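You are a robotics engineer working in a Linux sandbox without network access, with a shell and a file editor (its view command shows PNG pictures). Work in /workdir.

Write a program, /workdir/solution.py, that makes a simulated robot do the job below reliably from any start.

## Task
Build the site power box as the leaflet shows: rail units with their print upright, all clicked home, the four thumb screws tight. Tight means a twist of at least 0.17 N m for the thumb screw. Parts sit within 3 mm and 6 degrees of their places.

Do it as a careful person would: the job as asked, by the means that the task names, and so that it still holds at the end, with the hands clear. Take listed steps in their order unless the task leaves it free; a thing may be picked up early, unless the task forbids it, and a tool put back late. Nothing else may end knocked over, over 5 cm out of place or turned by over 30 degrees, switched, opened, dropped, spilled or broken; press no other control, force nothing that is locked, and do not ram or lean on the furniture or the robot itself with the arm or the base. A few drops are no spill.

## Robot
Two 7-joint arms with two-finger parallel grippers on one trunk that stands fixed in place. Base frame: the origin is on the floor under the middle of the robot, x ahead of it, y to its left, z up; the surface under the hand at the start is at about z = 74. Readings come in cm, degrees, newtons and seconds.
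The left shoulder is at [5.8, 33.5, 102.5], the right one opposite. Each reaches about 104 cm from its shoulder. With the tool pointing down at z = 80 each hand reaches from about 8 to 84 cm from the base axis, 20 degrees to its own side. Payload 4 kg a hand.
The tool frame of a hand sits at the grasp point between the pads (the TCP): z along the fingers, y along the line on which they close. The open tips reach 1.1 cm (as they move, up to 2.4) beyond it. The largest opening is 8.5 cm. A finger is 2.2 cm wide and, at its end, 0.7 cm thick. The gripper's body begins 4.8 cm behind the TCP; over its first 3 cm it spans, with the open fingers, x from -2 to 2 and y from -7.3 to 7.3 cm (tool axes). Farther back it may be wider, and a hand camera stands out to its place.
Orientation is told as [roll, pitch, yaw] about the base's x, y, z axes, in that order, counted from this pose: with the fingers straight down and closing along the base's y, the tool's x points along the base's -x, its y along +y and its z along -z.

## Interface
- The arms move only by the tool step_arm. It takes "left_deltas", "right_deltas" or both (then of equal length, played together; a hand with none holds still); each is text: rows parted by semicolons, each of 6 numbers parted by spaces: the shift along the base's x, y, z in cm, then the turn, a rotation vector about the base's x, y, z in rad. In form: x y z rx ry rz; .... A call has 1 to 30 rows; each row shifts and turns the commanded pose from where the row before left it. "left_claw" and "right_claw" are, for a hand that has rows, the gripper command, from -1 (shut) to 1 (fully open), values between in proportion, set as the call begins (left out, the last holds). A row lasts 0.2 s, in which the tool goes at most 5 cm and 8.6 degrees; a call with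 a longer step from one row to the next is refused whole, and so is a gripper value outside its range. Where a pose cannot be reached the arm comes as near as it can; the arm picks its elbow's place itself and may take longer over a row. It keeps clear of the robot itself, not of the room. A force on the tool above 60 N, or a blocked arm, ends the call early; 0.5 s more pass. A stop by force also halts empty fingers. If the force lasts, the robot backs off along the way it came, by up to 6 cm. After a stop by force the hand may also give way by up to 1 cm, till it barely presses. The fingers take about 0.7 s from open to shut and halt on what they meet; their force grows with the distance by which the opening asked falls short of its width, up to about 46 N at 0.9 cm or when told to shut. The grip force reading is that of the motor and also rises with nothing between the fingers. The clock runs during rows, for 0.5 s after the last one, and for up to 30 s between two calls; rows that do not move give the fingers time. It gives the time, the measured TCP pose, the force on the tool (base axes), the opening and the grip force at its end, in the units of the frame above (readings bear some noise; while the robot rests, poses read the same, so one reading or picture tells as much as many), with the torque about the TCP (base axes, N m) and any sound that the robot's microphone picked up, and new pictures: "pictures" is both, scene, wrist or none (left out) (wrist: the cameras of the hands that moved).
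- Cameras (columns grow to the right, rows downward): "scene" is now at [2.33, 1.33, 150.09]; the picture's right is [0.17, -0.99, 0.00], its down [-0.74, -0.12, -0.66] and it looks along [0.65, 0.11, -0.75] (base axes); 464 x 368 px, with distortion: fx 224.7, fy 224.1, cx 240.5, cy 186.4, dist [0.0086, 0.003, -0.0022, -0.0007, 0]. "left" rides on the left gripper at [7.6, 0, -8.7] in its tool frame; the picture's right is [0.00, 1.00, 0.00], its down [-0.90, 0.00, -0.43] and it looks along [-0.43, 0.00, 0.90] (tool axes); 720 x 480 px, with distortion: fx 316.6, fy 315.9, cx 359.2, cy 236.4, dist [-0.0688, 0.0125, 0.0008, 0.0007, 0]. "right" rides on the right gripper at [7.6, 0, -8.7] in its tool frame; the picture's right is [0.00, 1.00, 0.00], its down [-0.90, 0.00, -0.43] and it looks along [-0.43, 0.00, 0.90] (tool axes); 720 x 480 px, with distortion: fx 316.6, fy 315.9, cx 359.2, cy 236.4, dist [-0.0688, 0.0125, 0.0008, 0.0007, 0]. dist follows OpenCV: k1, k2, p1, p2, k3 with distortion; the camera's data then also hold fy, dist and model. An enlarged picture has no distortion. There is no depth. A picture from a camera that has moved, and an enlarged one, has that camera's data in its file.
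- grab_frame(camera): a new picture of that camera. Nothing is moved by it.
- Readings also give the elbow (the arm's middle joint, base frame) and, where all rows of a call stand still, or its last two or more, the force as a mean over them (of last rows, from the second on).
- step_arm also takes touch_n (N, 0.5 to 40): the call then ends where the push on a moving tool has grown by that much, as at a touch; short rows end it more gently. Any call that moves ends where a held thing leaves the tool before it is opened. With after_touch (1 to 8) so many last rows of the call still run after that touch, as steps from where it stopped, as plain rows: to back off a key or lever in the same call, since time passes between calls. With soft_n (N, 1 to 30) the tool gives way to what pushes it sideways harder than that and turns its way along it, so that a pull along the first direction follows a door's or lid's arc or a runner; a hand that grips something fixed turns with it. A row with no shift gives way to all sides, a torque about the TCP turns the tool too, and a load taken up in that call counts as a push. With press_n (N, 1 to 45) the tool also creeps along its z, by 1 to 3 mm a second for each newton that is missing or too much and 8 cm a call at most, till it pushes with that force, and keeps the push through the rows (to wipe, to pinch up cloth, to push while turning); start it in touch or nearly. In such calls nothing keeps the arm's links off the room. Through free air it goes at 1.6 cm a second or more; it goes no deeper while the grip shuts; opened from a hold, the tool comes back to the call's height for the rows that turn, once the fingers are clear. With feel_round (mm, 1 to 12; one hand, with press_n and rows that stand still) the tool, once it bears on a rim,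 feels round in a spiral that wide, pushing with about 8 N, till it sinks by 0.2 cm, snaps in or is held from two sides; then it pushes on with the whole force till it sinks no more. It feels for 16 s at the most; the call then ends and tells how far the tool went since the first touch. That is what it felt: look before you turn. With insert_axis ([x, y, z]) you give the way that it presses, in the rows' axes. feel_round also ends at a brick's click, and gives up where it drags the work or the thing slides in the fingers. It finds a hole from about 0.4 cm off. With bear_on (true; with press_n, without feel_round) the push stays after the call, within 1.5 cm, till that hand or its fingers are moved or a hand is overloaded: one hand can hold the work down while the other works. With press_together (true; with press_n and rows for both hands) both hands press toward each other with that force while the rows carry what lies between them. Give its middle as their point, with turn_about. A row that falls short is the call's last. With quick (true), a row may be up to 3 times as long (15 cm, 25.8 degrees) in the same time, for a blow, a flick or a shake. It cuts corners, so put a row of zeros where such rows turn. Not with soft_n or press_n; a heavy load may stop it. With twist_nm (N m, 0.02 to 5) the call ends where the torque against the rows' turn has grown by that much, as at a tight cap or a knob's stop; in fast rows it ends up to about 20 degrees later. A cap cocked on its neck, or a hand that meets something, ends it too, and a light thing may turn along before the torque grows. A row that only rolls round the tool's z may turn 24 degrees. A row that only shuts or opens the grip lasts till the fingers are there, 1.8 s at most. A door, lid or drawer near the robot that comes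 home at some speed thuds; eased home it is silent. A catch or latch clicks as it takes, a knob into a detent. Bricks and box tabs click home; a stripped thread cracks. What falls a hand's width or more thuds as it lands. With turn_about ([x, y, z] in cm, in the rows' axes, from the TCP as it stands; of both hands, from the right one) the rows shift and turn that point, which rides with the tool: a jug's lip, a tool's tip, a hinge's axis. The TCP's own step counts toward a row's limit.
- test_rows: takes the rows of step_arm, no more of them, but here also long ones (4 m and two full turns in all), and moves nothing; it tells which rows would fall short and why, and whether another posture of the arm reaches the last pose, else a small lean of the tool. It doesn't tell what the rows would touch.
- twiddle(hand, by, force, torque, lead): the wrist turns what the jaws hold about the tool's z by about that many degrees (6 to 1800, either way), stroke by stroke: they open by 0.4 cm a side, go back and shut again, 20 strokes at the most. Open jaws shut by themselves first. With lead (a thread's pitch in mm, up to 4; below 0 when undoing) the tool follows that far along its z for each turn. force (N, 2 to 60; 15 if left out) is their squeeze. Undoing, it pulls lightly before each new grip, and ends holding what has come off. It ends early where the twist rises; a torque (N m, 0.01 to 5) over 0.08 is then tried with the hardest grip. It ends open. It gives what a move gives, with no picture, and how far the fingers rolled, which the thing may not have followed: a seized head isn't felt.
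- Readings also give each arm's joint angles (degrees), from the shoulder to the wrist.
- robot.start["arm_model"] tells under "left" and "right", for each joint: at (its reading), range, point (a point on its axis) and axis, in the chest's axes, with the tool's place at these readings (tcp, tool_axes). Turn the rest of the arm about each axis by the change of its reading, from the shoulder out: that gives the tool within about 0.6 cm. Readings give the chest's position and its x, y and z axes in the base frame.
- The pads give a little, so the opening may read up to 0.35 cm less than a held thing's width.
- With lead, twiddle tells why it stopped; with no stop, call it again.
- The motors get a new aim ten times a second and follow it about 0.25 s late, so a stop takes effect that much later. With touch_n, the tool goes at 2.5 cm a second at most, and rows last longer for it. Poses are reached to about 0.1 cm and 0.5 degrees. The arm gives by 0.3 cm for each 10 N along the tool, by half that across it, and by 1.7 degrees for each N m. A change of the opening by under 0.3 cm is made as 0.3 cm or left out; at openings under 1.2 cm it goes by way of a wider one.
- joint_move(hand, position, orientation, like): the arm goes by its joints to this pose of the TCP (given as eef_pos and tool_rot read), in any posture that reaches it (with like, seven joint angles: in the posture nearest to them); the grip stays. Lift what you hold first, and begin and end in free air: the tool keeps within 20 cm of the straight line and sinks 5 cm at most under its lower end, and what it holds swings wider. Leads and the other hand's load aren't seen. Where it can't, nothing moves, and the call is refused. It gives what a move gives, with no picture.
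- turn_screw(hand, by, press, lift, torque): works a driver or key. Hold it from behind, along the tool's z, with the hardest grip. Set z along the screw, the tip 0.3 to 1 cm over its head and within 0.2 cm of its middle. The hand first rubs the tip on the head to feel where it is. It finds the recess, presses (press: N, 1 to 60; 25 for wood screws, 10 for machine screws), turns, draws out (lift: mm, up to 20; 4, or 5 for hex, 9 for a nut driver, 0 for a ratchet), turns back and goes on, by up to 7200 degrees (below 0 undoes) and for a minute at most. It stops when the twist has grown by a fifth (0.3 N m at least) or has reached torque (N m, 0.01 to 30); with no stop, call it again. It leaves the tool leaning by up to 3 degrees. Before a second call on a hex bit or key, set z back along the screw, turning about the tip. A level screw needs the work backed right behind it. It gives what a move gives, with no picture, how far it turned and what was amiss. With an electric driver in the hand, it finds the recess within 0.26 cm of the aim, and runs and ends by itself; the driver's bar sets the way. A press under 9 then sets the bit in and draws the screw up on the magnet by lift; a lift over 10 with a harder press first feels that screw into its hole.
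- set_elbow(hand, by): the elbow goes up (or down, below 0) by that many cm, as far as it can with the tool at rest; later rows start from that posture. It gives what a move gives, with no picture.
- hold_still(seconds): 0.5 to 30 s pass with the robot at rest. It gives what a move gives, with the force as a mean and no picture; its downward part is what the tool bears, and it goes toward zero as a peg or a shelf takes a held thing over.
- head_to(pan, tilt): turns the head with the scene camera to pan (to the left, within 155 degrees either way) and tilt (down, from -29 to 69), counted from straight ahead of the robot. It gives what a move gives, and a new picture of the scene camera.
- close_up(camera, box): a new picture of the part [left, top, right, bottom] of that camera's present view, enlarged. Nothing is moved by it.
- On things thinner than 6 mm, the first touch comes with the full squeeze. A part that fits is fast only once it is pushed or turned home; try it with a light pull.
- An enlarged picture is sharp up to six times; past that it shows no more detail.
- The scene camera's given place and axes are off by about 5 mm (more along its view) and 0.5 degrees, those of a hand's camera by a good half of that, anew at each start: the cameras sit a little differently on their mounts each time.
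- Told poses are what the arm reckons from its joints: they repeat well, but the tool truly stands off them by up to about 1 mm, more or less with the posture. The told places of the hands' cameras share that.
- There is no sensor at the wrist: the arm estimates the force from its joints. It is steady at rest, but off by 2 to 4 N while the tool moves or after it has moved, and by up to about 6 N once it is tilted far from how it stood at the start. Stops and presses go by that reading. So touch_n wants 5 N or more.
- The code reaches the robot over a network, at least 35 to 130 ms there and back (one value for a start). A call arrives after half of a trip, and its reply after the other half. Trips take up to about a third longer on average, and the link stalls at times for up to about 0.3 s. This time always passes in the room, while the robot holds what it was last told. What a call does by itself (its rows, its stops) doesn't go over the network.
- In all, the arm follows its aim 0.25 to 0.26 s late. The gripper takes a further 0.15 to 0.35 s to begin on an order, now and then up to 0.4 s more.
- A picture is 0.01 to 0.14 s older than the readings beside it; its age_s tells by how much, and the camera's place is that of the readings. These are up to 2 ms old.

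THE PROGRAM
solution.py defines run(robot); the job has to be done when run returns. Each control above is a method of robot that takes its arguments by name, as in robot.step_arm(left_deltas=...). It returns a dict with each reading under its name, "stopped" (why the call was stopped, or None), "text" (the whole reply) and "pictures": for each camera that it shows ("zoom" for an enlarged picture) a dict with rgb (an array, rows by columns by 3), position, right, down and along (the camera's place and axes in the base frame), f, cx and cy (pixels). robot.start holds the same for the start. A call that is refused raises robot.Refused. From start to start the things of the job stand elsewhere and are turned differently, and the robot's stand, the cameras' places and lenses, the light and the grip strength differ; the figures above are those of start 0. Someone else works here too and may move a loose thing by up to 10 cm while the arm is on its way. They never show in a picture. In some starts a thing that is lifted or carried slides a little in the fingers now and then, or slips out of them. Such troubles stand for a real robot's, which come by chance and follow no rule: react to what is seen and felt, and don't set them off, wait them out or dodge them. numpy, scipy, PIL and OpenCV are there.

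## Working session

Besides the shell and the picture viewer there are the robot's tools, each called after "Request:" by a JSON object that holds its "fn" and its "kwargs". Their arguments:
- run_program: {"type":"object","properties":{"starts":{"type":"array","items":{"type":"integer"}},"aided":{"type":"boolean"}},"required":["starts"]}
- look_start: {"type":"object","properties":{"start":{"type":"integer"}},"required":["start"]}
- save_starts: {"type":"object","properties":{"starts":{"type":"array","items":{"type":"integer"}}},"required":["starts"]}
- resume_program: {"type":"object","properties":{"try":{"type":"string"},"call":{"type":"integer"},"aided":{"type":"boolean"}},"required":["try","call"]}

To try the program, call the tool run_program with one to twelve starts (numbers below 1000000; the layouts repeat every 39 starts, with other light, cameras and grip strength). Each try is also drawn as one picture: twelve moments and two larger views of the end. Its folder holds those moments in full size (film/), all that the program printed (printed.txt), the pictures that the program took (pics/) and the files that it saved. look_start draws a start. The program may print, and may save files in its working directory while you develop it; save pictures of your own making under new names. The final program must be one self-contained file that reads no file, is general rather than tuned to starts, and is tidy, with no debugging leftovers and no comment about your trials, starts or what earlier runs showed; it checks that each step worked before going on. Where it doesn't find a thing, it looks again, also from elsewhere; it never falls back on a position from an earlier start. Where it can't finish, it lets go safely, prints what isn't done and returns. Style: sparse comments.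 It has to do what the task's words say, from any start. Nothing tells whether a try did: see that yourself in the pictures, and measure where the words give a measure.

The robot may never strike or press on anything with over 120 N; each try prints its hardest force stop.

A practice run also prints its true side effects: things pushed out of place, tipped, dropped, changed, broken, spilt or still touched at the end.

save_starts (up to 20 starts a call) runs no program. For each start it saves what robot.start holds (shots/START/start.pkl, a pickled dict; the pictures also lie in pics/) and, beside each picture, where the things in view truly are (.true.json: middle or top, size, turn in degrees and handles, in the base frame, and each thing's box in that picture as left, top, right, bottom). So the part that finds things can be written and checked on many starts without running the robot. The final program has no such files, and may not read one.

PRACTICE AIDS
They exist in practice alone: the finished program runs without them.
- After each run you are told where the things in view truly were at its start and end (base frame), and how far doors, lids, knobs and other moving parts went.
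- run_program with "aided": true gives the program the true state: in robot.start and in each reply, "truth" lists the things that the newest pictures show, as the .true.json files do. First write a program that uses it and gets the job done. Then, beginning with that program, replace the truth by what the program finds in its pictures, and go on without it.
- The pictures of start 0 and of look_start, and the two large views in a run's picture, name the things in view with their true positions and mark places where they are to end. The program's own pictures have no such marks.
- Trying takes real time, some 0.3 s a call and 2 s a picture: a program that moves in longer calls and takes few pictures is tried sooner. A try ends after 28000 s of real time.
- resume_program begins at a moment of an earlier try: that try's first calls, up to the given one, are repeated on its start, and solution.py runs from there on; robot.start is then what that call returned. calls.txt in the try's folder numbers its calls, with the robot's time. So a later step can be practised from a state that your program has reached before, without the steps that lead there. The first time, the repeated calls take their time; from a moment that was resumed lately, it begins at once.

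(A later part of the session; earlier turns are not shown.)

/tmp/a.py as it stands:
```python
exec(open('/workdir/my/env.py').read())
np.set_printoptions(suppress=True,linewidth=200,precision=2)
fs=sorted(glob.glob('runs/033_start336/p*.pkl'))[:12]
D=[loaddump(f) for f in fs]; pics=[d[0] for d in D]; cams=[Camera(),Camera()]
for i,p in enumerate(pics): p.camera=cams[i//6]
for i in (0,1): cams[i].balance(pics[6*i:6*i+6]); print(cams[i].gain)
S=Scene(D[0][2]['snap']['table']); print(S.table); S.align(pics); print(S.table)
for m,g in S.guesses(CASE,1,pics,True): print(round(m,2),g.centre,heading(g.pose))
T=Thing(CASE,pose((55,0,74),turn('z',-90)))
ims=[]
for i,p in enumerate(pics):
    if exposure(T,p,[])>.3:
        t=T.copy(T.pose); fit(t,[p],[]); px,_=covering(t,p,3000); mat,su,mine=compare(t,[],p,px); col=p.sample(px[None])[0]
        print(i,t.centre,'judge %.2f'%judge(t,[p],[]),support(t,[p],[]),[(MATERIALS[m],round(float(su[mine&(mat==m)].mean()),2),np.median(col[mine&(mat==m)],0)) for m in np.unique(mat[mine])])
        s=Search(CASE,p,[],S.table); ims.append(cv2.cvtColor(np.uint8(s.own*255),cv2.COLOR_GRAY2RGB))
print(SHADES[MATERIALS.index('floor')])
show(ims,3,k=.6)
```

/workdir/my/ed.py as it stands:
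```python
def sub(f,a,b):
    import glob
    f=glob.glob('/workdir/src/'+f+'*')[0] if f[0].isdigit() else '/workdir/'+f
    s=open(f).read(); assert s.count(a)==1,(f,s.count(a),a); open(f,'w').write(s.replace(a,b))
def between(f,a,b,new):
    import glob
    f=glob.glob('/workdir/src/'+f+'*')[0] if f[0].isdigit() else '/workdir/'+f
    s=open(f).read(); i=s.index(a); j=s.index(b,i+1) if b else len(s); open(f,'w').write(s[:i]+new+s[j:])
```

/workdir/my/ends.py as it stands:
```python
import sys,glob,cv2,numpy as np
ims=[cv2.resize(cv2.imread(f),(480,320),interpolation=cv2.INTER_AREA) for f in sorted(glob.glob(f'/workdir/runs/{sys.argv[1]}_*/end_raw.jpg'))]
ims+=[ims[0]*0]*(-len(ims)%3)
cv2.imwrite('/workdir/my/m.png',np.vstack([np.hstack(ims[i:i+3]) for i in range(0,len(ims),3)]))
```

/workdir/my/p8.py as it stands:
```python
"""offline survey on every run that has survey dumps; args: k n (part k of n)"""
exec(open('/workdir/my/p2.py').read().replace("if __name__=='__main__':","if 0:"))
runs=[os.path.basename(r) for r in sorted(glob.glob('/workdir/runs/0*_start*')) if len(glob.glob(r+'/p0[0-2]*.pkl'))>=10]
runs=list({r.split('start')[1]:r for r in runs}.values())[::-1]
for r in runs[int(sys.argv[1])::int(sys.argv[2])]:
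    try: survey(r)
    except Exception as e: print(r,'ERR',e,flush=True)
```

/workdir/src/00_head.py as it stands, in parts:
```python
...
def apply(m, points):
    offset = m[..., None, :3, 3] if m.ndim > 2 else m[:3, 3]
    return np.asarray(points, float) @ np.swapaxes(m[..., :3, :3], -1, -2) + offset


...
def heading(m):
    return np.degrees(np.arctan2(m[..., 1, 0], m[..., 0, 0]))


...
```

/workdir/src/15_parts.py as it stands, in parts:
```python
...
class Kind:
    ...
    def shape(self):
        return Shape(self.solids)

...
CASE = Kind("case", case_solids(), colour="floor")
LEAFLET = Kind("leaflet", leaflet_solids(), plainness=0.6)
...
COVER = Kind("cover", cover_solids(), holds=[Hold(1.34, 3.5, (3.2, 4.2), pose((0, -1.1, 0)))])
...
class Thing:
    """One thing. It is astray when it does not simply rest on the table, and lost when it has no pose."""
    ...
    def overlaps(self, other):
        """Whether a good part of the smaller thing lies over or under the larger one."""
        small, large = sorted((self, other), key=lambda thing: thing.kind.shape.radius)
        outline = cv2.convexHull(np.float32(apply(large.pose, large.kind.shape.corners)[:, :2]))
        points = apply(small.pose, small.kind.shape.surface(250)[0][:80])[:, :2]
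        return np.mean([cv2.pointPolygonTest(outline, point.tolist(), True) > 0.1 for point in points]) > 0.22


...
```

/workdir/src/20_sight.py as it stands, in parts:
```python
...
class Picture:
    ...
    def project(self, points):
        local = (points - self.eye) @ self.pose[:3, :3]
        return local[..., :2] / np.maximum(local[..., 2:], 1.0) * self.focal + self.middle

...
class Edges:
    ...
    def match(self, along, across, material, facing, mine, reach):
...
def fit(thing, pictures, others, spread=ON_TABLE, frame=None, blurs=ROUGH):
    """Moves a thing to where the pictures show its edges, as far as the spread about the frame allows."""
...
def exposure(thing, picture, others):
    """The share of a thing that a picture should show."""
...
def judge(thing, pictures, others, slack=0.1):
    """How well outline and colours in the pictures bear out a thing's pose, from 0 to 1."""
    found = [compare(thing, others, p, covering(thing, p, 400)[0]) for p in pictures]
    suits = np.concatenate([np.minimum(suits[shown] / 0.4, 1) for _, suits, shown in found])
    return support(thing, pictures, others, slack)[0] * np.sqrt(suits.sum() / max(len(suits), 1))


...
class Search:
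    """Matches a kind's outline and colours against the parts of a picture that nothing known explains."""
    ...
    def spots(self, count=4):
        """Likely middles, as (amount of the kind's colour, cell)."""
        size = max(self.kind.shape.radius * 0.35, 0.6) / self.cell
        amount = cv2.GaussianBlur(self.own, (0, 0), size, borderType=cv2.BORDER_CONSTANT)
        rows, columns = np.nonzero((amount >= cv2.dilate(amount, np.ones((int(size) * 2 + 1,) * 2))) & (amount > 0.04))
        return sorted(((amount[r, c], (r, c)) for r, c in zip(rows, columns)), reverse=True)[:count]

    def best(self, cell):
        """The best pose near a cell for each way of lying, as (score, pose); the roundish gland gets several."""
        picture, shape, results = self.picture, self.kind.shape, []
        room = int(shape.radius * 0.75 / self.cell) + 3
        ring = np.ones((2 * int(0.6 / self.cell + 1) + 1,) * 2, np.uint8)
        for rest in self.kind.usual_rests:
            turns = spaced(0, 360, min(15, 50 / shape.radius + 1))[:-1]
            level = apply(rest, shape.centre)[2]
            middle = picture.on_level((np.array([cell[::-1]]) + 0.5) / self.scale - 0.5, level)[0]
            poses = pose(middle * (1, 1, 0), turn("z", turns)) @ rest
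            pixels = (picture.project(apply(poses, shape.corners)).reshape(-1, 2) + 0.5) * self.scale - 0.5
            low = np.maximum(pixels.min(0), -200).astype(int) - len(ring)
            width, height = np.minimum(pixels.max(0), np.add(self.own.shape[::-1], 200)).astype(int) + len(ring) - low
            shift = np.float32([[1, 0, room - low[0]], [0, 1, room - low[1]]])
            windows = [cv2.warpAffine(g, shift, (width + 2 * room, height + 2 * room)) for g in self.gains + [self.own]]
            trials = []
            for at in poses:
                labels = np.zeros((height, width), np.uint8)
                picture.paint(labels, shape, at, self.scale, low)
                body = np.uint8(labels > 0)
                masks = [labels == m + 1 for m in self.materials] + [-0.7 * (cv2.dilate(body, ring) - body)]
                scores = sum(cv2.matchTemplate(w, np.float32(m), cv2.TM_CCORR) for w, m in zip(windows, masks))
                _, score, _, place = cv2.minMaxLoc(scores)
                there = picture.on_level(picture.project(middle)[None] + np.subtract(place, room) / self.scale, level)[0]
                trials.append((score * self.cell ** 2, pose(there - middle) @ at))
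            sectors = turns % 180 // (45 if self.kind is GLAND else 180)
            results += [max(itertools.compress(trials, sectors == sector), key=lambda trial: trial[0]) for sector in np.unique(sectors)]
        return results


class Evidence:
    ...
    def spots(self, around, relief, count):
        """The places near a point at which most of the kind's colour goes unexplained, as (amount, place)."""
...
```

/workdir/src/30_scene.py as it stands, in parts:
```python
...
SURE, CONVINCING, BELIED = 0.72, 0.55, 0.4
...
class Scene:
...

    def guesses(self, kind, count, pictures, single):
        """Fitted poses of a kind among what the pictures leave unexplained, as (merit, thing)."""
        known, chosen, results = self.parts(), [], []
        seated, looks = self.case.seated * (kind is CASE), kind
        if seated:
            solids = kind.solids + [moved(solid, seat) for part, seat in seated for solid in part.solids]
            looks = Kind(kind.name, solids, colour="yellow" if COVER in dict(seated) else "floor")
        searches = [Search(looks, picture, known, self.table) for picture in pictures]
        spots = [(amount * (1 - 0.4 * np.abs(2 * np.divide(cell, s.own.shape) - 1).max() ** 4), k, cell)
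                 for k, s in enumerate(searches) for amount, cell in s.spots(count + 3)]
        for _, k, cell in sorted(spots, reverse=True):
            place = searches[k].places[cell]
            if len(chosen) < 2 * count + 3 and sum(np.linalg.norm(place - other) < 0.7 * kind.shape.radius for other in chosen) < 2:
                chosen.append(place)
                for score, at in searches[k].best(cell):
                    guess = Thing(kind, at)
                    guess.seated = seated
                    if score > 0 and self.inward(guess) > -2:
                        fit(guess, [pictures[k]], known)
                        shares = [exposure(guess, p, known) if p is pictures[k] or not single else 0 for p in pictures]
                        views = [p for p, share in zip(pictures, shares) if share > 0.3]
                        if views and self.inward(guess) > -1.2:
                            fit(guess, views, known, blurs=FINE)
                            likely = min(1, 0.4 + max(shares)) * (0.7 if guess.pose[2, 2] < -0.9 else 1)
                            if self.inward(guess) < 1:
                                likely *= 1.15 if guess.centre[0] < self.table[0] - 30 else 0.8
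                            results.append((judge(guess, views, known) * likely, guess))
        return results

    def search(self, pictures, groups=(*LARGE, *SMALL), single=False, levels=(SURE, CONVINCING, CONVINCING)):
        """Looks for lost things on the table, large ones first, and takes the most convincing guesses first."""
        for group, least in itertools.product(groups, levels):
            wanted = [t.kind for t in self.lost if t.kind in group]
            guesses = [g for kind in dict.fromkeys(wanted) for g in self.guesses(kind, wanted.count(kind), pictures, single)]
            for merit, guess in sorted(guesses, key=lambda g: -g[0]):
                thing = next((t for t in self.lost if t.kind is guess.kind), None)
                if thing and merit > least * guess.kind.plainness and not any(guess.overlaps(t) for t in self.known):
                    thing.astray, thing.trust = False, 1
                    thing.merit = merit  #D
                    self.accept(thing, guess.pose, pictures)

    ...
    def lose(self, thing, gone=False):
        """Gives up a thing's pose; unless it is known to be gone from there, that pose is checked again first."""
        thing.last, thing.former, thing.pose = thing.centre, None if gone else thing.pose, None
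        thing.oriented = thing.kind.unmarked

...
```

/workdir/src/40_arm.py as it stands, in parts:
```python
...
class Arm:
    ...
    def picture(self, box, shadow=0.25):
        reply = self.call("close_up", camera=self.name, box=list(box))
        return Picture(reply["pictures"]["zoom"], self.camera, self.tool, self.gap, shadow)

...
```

```bash
cd /workdir; cat >> /tmp/a.py <<'E'
for i,p in enumerate(pics):
    s=Search(CASE,p,[],S.table)
    for amount,cell in s.spots(4):
        pl=s.places[cell]
        if np.linalg.norm(pl[:2]-(55,0))<15:
            for sc,at in s.best(cell):
                g=Thing(CASE,at); c0=g.centre; h0=heading(at); fit(g,[p],[])
                print(i,'amount %.2f w %.2f'%(amount,amount*(1-0.4*np.abs(2*np.divide(cell,s.own.shape)-1).max()**4)),pl,'score %.0f'%sc,c0,round(h0),'->',g.centre,round(heading(g.pose)),'%.2f exp %.2f'%(judge(g,[p],[]),exposure(g,p,[])))
E
python /tmp/a.py | tail -n +19; cat my/p2.py; grep -n "def exposure" -A24 src/20_sight.py; grep -n "def overlaps" -A10 src/15_parts.py
```

```text
 [226.67  26.     5.  ]]
0 amount 0.60 w 0.58 [56.59 -5.25 76.  ] score 168 [55.3   1.47 76.7 ] -89 -> [55.45  1.49 76.7 ] -90 0.55 exp 0.72
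3 amount 0.50 w 0.46 [59.06 -4.63 76.  ] score 281 [55.47 -0.17 76.7 ] -89 -> [55.49  0.4  76.7 ] -90 0.86 exp 0.61
4 amount 0.66 w 0.66 [56.77 -4.37 76.  ] score 360 [56.06 -1.83 76.7 ] -93 -> [55.57 -2.25 76.7 ] -91 0.41 exp 0.76
5 amount 0.62 w 0.62 [55.41  4.96 76.  ] score 323 [54.19 -2.08 76.7 ] -93 -> [54.58 -1.73 76.7 ] -90 0.36 exp 0.96
6 amount 0.64 w 0.62 [55.86  3.98 76.  ] score 428 [55.02 -0.04 76.7 ] -89 -> [54.67  0.12 76.7 ] -90 0.87 exp 0.68
9 amount 0.44 w 0.41 [58.91  1.78 76.  ] score 231 [54.84 -0.04 76.7 ] -89 -> [54.78  0.22 76.7 ] -90 0.87 exp 0.48
10 amount 0.61 w 0.61 [56.08  2.13 76.  ] score 473 [55.28  0.3  76.7 ] -89 -> [55.07  0.35 76.7 ] -90 0.75 exp 0.94
11 amount 0.63 w 0.63 [56.41  3.96 76.  ] score 325 [53.6 -4.3 76.7] -93 -> [54.73 -4.72 76.7 ] -90 0.42 exp 0.90
import sys
exec(open('/workdir/my/env.py').read())
def pictures(run):
    cams={h:Camera() for h in HANDS}; pics=[]
    for f in sorted(glob.glob(f'/workdir/runs/{run}/p0[0-3]*.pkl')):
        p,S,d=loaddump(f)
        if S.known: break
        p.camera=cams[d['arm']]; pics.append(p); table=S.table
    for c in cams.values(): c.balance([p for p in pics if p.camera is c])
    return pics,table
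def survey(run):
    pics,table=pictures(run); s=int(run.split('start')[1])
    t0=time.time(); S=Scene(table); t00=table.copy(); S.align(pics); S.search(pics,LARGE,True); t1=time.time()
    calibrate(pics,S.known,[]); S.find_leaflet(pics); print(t00,S.table.round(1),"leaf",(S.things[1].pose[:2,3]-S.table).round(1),round(heading(S.things[1].pose),1),round(S.things[1].merit,2),end=" "); S.search(pics); tr=truth(s); out=[]
    for t in S.known:
        d=min(tr,key=lambda q:np.linalg.norm(q['centre']-t.centre)); e=np.linalg.norm(d['centre']-t.centre)
        intr=t.kind not in(LEAFLET,STRIP,WINDOW,SCREW)
        if intr and (e>.45 or abs(t.pose[2,2]-np.cos(np.radians(d['tilt'])))>.15): out.append('%s %.2f BAD %.1f'%(t.kind.name[:7],t.merit,e))
        elif t.kind is SCREW: out.append('%.2f%s'%(t.merit,t.centre.round().astype(int)[:2]))
        elif t.merit<.68: out.append('%s %.2f'%(t.kind.name[:7],t.merit))
    print(s,len(pics),'t %.0f %.0f'%(t1-t0,time.time()-t1),'LOST',[t.kind.name for t in S.lost],'|',', '.join(out),'odd',[o.round().astype(int)[:2].tolist() for p in pics for o in S.strangers(p)],flush=True)
    return pics,S
if __name__=='__main__':
    for s in sys.argv[1:]: survey(s if 'start' in s else '018_start'+s)
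197:def exposure(thing, picture, others):
198-    """The share of a thing that a picture should show."""
199-    if not picture.shows(apply(thing.pose, thing.kind.shape.corners), -100).any():
200-        return 0.0
201-    pixels, _ = covering(thing, picture, 300)
202-    whole = cast(thing.parts, picture.eye, picture.eye + 20 * picture.rays(pixels))[3] >= 0
203-    return compare(thing, others, picture, pixels)[2].sum() / max(whole.sum(), 1)
204-
205-
206-def judge(thing, pictures, others, slack=0.1):
207-    """How well outline and colours in the pictures bear out a thing's pose, from 0 to 1."""
208-    found = [compare(thing, others, p, covering(thing, p, 400)[0]) for p in pictures]
209-    suits = np.concatenate([np.minimum(suits[shown] / 0.4, 1) for _, suits, shown in found])
210-    return support(thing, pictures, others, slack)[0] * np.sqrt(suits.sum() / max(len(suits), 1))
211-
212-
213-def refit(thing, pictures, others, near, far, frame=None, changes=(np.eye(4),)):
214-    """Fits within the near spread; if that is doubtful and a wider fit from a changed pose is clearly better, takes that."""
215-    def explained(candidate):
216-        return sum(np.minimum(compare(candidate, others, p, around)[1], 0.4).mean() for p, around in zip(pictures, pixels)) / 0.4
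217-
218-    start, frame = thing.pose, pose(thing.centre) if frame is None else frame
219-    fit(thing, pictures, others, near, frame, FINE)
220-    merit = judge(thing, pictures, others)
221-    if merit < 0.82:
230:    def overlaps(self, other):
231-        """Whether a good part of the smaller thing lies over or under the larger one."""
232-        small, large = sorted((self, other), key=lambda thing: thing.kind.shape.radius)
233-        outline = cv2.convexHull(np.float32(apply(large.pose, large.kind.shape.corners)[:, :2]))
234-        points = apply(small.pose, small.kind.shape.surface(250)[0][:80])[:, :2]
235-        return np.mean([cv2.pointPolygonTest(outline, point.tolist(), True) > 0.1 for point in points]) > 0.22
236-
237-
238-def fingertip(gap):
239-    """How far the tips reach beyond the tool's origin."""
240-    return np.sqrt(5.75 ** 2 - (gap / 2 - 0.57) ** 2) - 3.3
```

View /workdir/my/m.png

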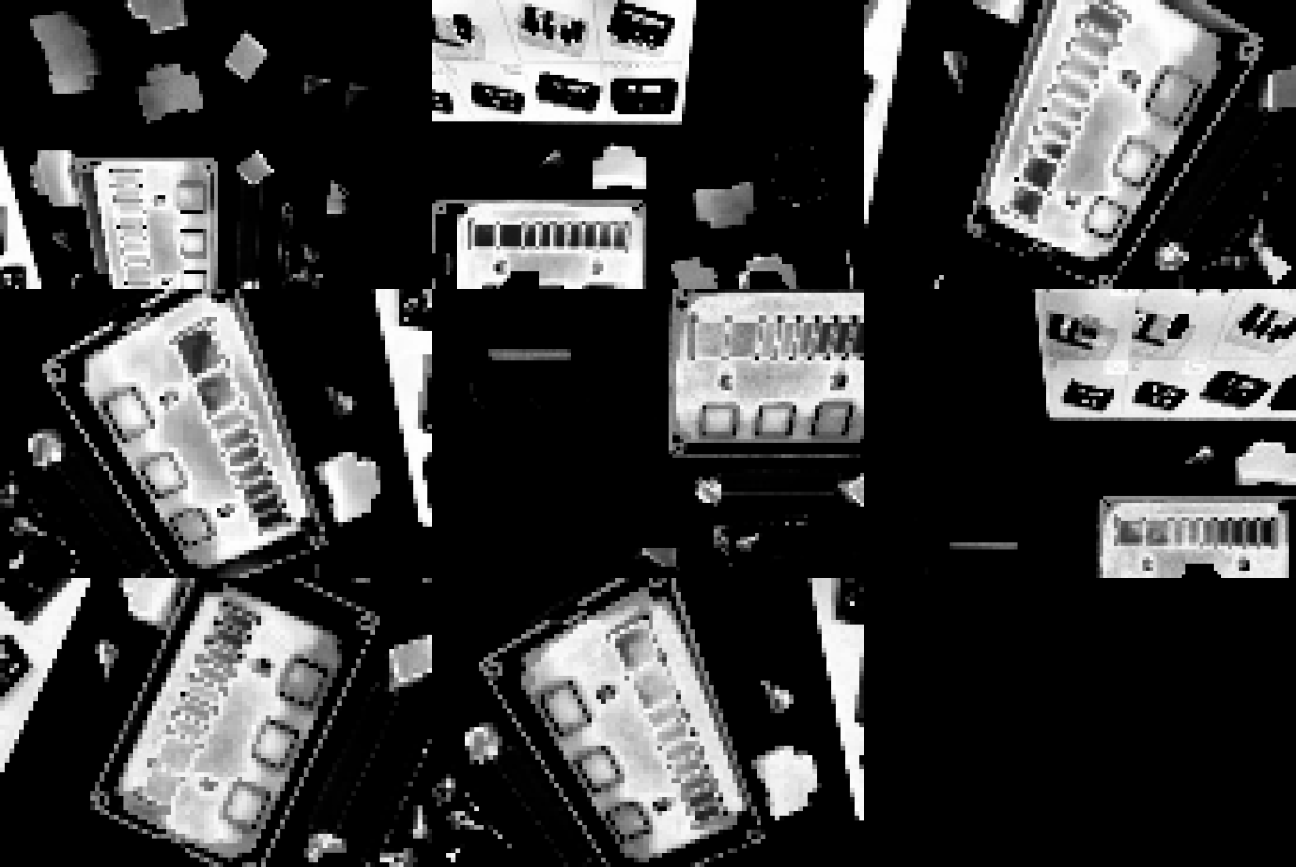

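```bash
cd /workdir; cat > /tmp/e.py <<'E'
from ed import *
sub('20','''    def best(self, cell):
        """The best pose near a cell for each way of lying, as (score, pose); the roundish gland gets several."""
''','''    def recentred(self, cell):
        """The middle of the best match near a cell; from there a large thing is matched in its true perspective."""
        _, at = max(self.best(cell), key=lambda match: match[0])
        return (self.picture.project(apply(at, self.kind.shape.centre))[::-1] + 0.5) * self.scale - 0.5

    def best(self, cell):
        """The best pose near a cell for each way of lying, as (score, pose); the roundish gland gets several."""
''')
sub('30','''    def guesses(self, kind, count, pictures, single):
        """Fitted poses of a kind among what the pictures leave unexplained, as (merit, thing)."""''','''    def guesses(self, kind, count, pictures, single, tries):
        """Fitted poses of a kind among what the pictures leave unexplained, as (merit, thing), with so many tries at one place."""''')
sub('30','''            if len(chosen) < 2 * count + 3 and sum(np.linalg.norm(place - other) < 0.7 * kind.shape.radius for other in chosen) < 2:
                chosen.append(place)
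                for score, at in searches[k].best(cell):
''','''            if len(chosen) < tries * count + 3 and sum(np.linalg.norm(place - other) < 0.7 * kind.shape.radius for other in chosen) < tries:
                chosen.append(place)
                for score, at in searches[k].best(searches[k].recentred(cell) if kind in (CASE, COVER) else cell):
''')
sub('30','''        for group, least in itertools.product(groups, levels):
            wanted = [t.kind for t in self.lost if t.kind in group]
            guesses = [g for kind in dict.fromkeys(wanted) for g in self.guesses(kind, wanted.count(kind), pictures, single)]
            for merit, guess in sorted(guesses, key=lambda g: -g[0]):
                thing = next((t for t in self.lost if t.kind is guess.kind), None)
                if thing and merit > least * guess.kind.plainness and not any(guess.overlaps(t) for t in self.known):
                    thing.astray, thing.trust = False, 1
''','''        for group, (tries, least) in itertools.product(groups, enumerate(levels, 2)):
            wanted = [t.kind for t in self.lost if t.kind in group]
            guesses = [g for kind in dict.fromkeys(wanted) for g in self.guesses(kind, wanted.count(kind), pictures, single, tries)]
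            for merit, guess in sorted(guesses, key=lambda g: -g[0]):
                thing = next((t for t in self.lost if t.kind is guess.kind), None)
                rivals = [t for t in self.known if guess.overlaps(t)]
                prevails = guess.kind in (CASE, COVER) and merit > SURE and not any(t.kind in (CASE, COVER, LEAFLET) for t in rivals)
                if thing and merit > least * guess.kind.plainness and (prevails or not rivals):
                    for rival in rivals:
                        self.lose(rival, gone=True)
                    thing.astray, thing.trust = False, 1
''')
E
PYTHONPATH=/workdir/my python /tmp/e.py; sed -i 's/S.guesses(CASE,1,pics,True)/S.guesses(CASE,1,pics,True,2)/; s/in s.best(cell):/in s.best(s.recentred(cell)):/' /tmp/a.py; python /tmp/a.py | grep -v "^[0-9]* \[5"; python my/p2.py 033_start336
```

```text
[1.07 1.1  1.15]
[0.92 0.95 0.99]
[65.5  1.5]
[63.9  0.1]
0.69 [55.53 -0.11 76.7 ] -90.32011240078407
0.78 [54.77 -0.37 76.7 ] -89.91378577188857
0.14 [85.87 -0.6  76.7 ] -92.88741460478124
0.2 [86.43  4.94 76.7 ] -90.29150841914435
[[ 54.     3.     1.5 ]
 [ 89.33   6.     1.  ]
 [226.67  26.     5.  ]]
0 amount 0.60 w 0.58 [56.59 -5.25 76.  ] score 198 [55.73 -0.53 76.7 ] -93 -> [55.45 -0.69 76.7 ] -90 0.85 exp 0.77
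3 amount 0.50 w 0.46 [59.06 -4.63 76.  ] score 291 [55.46  0.34 76.7 ] -89 -> [55.49  0.41 76.7 ] -90 0.86 exp 0.61
4 amount 0.66 w 0.66 [56.77 -4.37 76.  ] score 414 [55.88 -0.38 76.7 ] -89 -> [55.54 -0.11 76.7 ] -90 0.69 exp 0.87
5 amount 0.62 w 0.62 [55.41  4.96 76.  ] score 447 [54.88  0.51 76.7 ] -89 -> [54.77  0.35 76.7 ] -90 0.66 exp 0.94
6 amount 0.64 w 0.62 [55.86  3.98 76.  ] score 448 [54.6  -0.12 76.7 ] -89 -> [54.67  0.12 76.7 ] -90 0.87 exp 0.68
9 amount 0.44 w 0.41 [58.91  1.78 76.  ] score 240 [54.84 -0.04 76.7 ] -89 -> [54.78  0.22 76.7 ] -90 0.87 exp 0.48
10 amount 0.61 w 0.61 [56.08  2.13 76.  ] score 477 [55.28  0.3  76.7 ] -89 -> [55.07  0.35 76.7 ] -90 0.75 exp 0.94
11 amount 0.63 w 0.63 [56.41  3.96 76.  ] score 413 [55.01 -0.13 76.7 ] -89 -> [54.78 -0.36 76.7 ] -90 0.78 exp 0.97
[65.5  1.5] [63.9  0.1] leaf [12.7  0.9] -89.9 0.76 336 12 t 12 48 LOST [] | 0.84[70  0], 0.78[ 33 -24], 0.76[31  1], 0.72[32  6] odd []
```

```bash
cd /workdir; (OMP_NUM_THREADS=1 python my/p8.py 0 2 > /tmp/p8a.txt 2>&1 &) ; (OMP_NUM_THREADS=1 python my/p8.py 1 2 > /tmp/p8b.txt 2>&1 &); for r in 328 333 334 337 338 340 343; do echo "--- $r"; grep -E "^FAILED|^NOTE (lost|hunt|search|back|DRAG)|SURVEY lost" runs/033_start$r/log.txt | cut -c1-130; grep -E "proud|gauge" runs/033_start$r/log.txt | awk '{printf "%s%s ", substr($1,1,1),$2}'; echo; done; python my/ends.py 033; sleep 500
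```

```text
--- 328
SURVEY lost [] case 0.97o [59 23 77]; leafle 0.76o [88 13 87]; screw  0.94o [41 13 75]; cable  0.87o [34 26 76]; busbar 0.89o [35 
p-0.01 p0.02 p0.10 p0.13 p0.13 p0.08 p0.18 p0.13 p0.13 p0.12 p0.13 p0.10 p0.12 p0.09 p0.06 g0.11 p0.03 g0.11 p0.00 g0.09 p0.01 g-0.04 p0.01 p0.16 
--- 333
SURVEY lost [] case 0.67o [59 -6 77]; leafle 0.84o [81 -6 87]; screw  0.98o [36 -7 75]; cable  0.84o [43  2 76]; busbar 0.82o [ 30
NOTE lost@234 circu 0.91
NOTE search@236 circu:0.96[ 59 -28  77]
NOTE hunt@240 circu 0.92/0.96 [ 59.3 -28.   77.4] z[0. 0. 1.]  4s
FAILED the right arm was interrupted: stopped in row 12 (right hand): the held thing left the tool; the commanded pose is now the 
NOTE lost@437 thumb 0.84
NOTE search@440 thumb:0.81[ 54 -23  75]
NOTE hunt@444 thumb 0.76/1.07 [ 53.6 -23.1  75.1] z[-1.  0.  0.]  4s
p-0.03 p-0.06 p0.10 p0.15 p0.09 p0.05 p0.07 p0.13 p0.10 p0.10 p0.04 p0.04 p0.08 p0.14 p0.01 g0.06 p0.01 g0.10 p0.01 g0.07 p-0.02 g0.05 p0.00 p-0.04 
--- 334
SURVEY lost [] case 0.94o [53 -1 77]; leafle 0.76o [87 -7 87]; screw  0.94o [41 -7 75]; cable  0.78o [ 34 -25  76]; busbar 0.83o [
FAILED the right arm was interrupted: stopped in row 7 (right hand): the held thing left the tool; the commanded pose is now the m
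NOTE lost@170 circu 0.86
NOTE hunt@177 circu 0.94/0.77 [ 57.  -10.4  76.5] z[-1. -0.  0.]A  6s
FAILED the right arm was interrupted: stopped in row 5 (right hand): the held thing left the tool; the commanded pose is now the m
NOTE lost@239 circu 0.63
NOTE search@242 circu:0.82[ 53 -35  75]
NOTE hunt@247 circu 0.90/2.06 [ 52.5 -35.4  74.9] z[1. 0. 0.]  5s
FAILED the right arm was interrupted: stopped in row 7 (right hand): the held thing left the tool; the commanded pose is now the m
NOTE lost@433 blue  0.90
NOTE hunt@442 blue  0.86/0.76 [49.3 -5.9 77.8] z[1. 0. 0.]A  7s
NOTE lost@504 cover 0.90
FAILED the fingers did not close on the cover 
NOTE search@506 cover:0.94[63 38 76]
NOTE hunt@510 cover 0.92/2.41 [62.8 38.1 76.2] z[0. 0. 1.]  11s
p0.05 p0.12 p0.14 p0.11 p0.13 p0.11 p0.14 p-0.01 p0.10 p0.11 p0.10 p0.12 p0.10 p0.08 p0.03 g-0.02 p-0.01 g0.03 p0.00 g-0.02 p0.01 g0.00 p0.01 p0.06 
--- 337
SURVEY lost [] case 0.92o [55  5 77]; leafle 0.82o [81 16 87]; screw  0.92o [41  3 75]; cable  0.87o [48 24 76]; busbar 0.77o [36 
p-0.02 p0.03 p0.14 p0.10 p0.12 p0.10 p0.13 p0.12 p0.13 p0.12 p0.08 p0.06 p0.08 p0.10 p0.05 g-0.05 p-0.02 g0.10 p0.00 g0.12 p0.79 p0.79 p0.79 p0.02 g-0.02 p0.02 p0.03 
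--- 338
SURVEY lost [] case 0.82o [55  5 77]; leafle 0.78o [85  5 87]; screw  0.95o [41  3 75]; cable  0.79o [39 20 76]; busbar 0.91o [33 
FAILED the right arm was interrupted: stopped in row 2 (right hand): the held thing left the tool; the commanded pose is now the m
NOTE lost@153 circu 0.67
NOTE search@156 circu:0.83[ 45 -31  75]
NOTE hunt@161 circu 0.89/2.16 [ 45.2 -30.6  74.9] z[1. 0. 0.]  4s
FAILED the right arm was interrupted: stopped in row 2 (right hand): the held thing left the tool; the commanded pose is now the m
NOTE lost@182 circu 0.81
NOTE search@185 circu:0.81[ 51 -25  77]
NOTE hunt@189 circu 0.84/0.59 [ 51.2 -24.9  77.4] z[0. 0. 1.]  7s
FAILED the left arm was interrupted: stopped in row 10 (left hand): the held thing left the tool; the commanded pose is now the me
NOTE lost@213 circu 0.86
NOTE hunt@220 circu 0.94/2.02 [38.9 15.4 75.6] z[1.  0.2 0. ]A  5s
FAILED the right arm was interrupted: stopped in row 4 (right hand): the held thing left the tool; the commanded pose is now the m
NOTE lost@270 circu 0.98
NOTE search@273 circu:0.87[ 67 -18  75]
NOTE hunt@277 circu 0.95/2.20 [ 67.5 -17.8  74.9] z[1. 0. 0.]  5s
FAILED the right arm was interrupted: stopped in row 4 (right hand): the held thing left the tool; the commanded pose is now the m
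NOTE lost@341 earth 0.96
NOTE search@344 earth:0.96[ 68 -18  77]
NOTE hunt@348 earth 0.97/1.48 [ 67.6 -18.4  77. ] z[0. 0. 1.]  4s
FAILED the window does not go into its place 
p-0.03 p-0.04 p0.04 p0.11 p0.10 p0.09 p0.11 p0.11 p0.16 p0.08 p0.09 p0.06 p0.09 p0.06 p0.02 g0.03 p0.03 g0.19 p0.00 g0.01 p0.01 g-0.00 p0.36 p-0.14 p0.18 p0.05 p0.08 p-0.13 
--- 340
SURVEY lost [] case 0.91o [50 17 77]; leafle 0.84o [81 19 87]; screw  0.97o [36 13 75]; cable  0.86o [30 30 76]; busbar 0.90o [31 
NOTE lost@36 cable 0.85
FAILED the fingers did not close on the cable gland 
NOTE search@38 cable:0.86[35 25 76]
NOTE hunt@42 cable 0.87/1.22 [35.4 24.5 75.7] z[0. 0. 1.]  6s
FAILED the window does not go into its place 
p0.02 p-0.03 p0.10 p0.09 p0.14 p0.10 p0.10 p0.03 p0.13 p0.10 p0.08 p0.09 p0.04 p0.07 p0.08 g-0.04 p0.00 g-0.08 p0.01 g0.01 p0.03 g0.05 p0.01 p0.27 p0.23 p0.28 p-0.06 
--- 343
SURVEY lost [] case 0.91o [65 10 77]; leafle 0.77o [96  9 87]; screw  0.90o [51  8 75]; cable  0.95o [43 44 76]; busbar 0.80o [43 
NOTE lost@87 earth 0.88
FAILED the fingers did not close on the earth leakage trip 
NOTE search@89 earth:0.74[ 83 -23  76]
NOTE hunt@93 earth 0.79/1.58 [ 83.  -22.9  75.8] z[1. 0. 0.]  8s
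FAILED the left arm was interrupted: stopped in row 6 (left hand): the held thing left the tool; the commanded pose is now the mea
NOTE lost@163 suppl 0.98
NOTE search@166 suppl:0.97[ 55 -14  75]
NOTE hunt@171 suppl 0.94/1.85 [ 54.6 -13.5  74.9] z[-1.  0.  0.]  4s
NOTE lost@171 thumb 0.01
NOTE search@175 thumb:0.87[ 69 -40  75]
FAILED the left arm was interrupted: stopped in row 5 (left hand): the held thing left the tool; the commanded pose is now the mea
NOTE lost@252 circu 0.98
NOTE search@255 circu:0.97[ 53 -21  77]
NOTE hunt@260 circu 0.89/0.89 [ 52.8 -20.9  77.4] z[0. 0. 1.]  5s
NOTE DRAG circuit breaker left t15 [82.29 15.65 74.9 ] t90 h-94 -> [83.79 18.25 74.9 ] t90 h-94
NOTE lost@281 circu 0.99
NOTE back@283 circu 0.97
NOTE lost@704 thumb 0.70
NOTE search@706 thumb:0.65[ 68 -13  75]
NOTE hunt@710 thumb 0.71/0.92 [ 67.7 -12.7  74.8] z[-1.   0.   0.3]  4s
p-0.00 p-0.01 p0.19 p0.19 p0.13 p0.18 p0.12 p0.17 p0.13 p0.11 p0.12 p0.02 p0.10 p0.14 p0.06 g0.12 p0.01 g0.12 p0.72 p0.00 g0.04 p-0.02 g0.07 p-0.03 p0.04 
```

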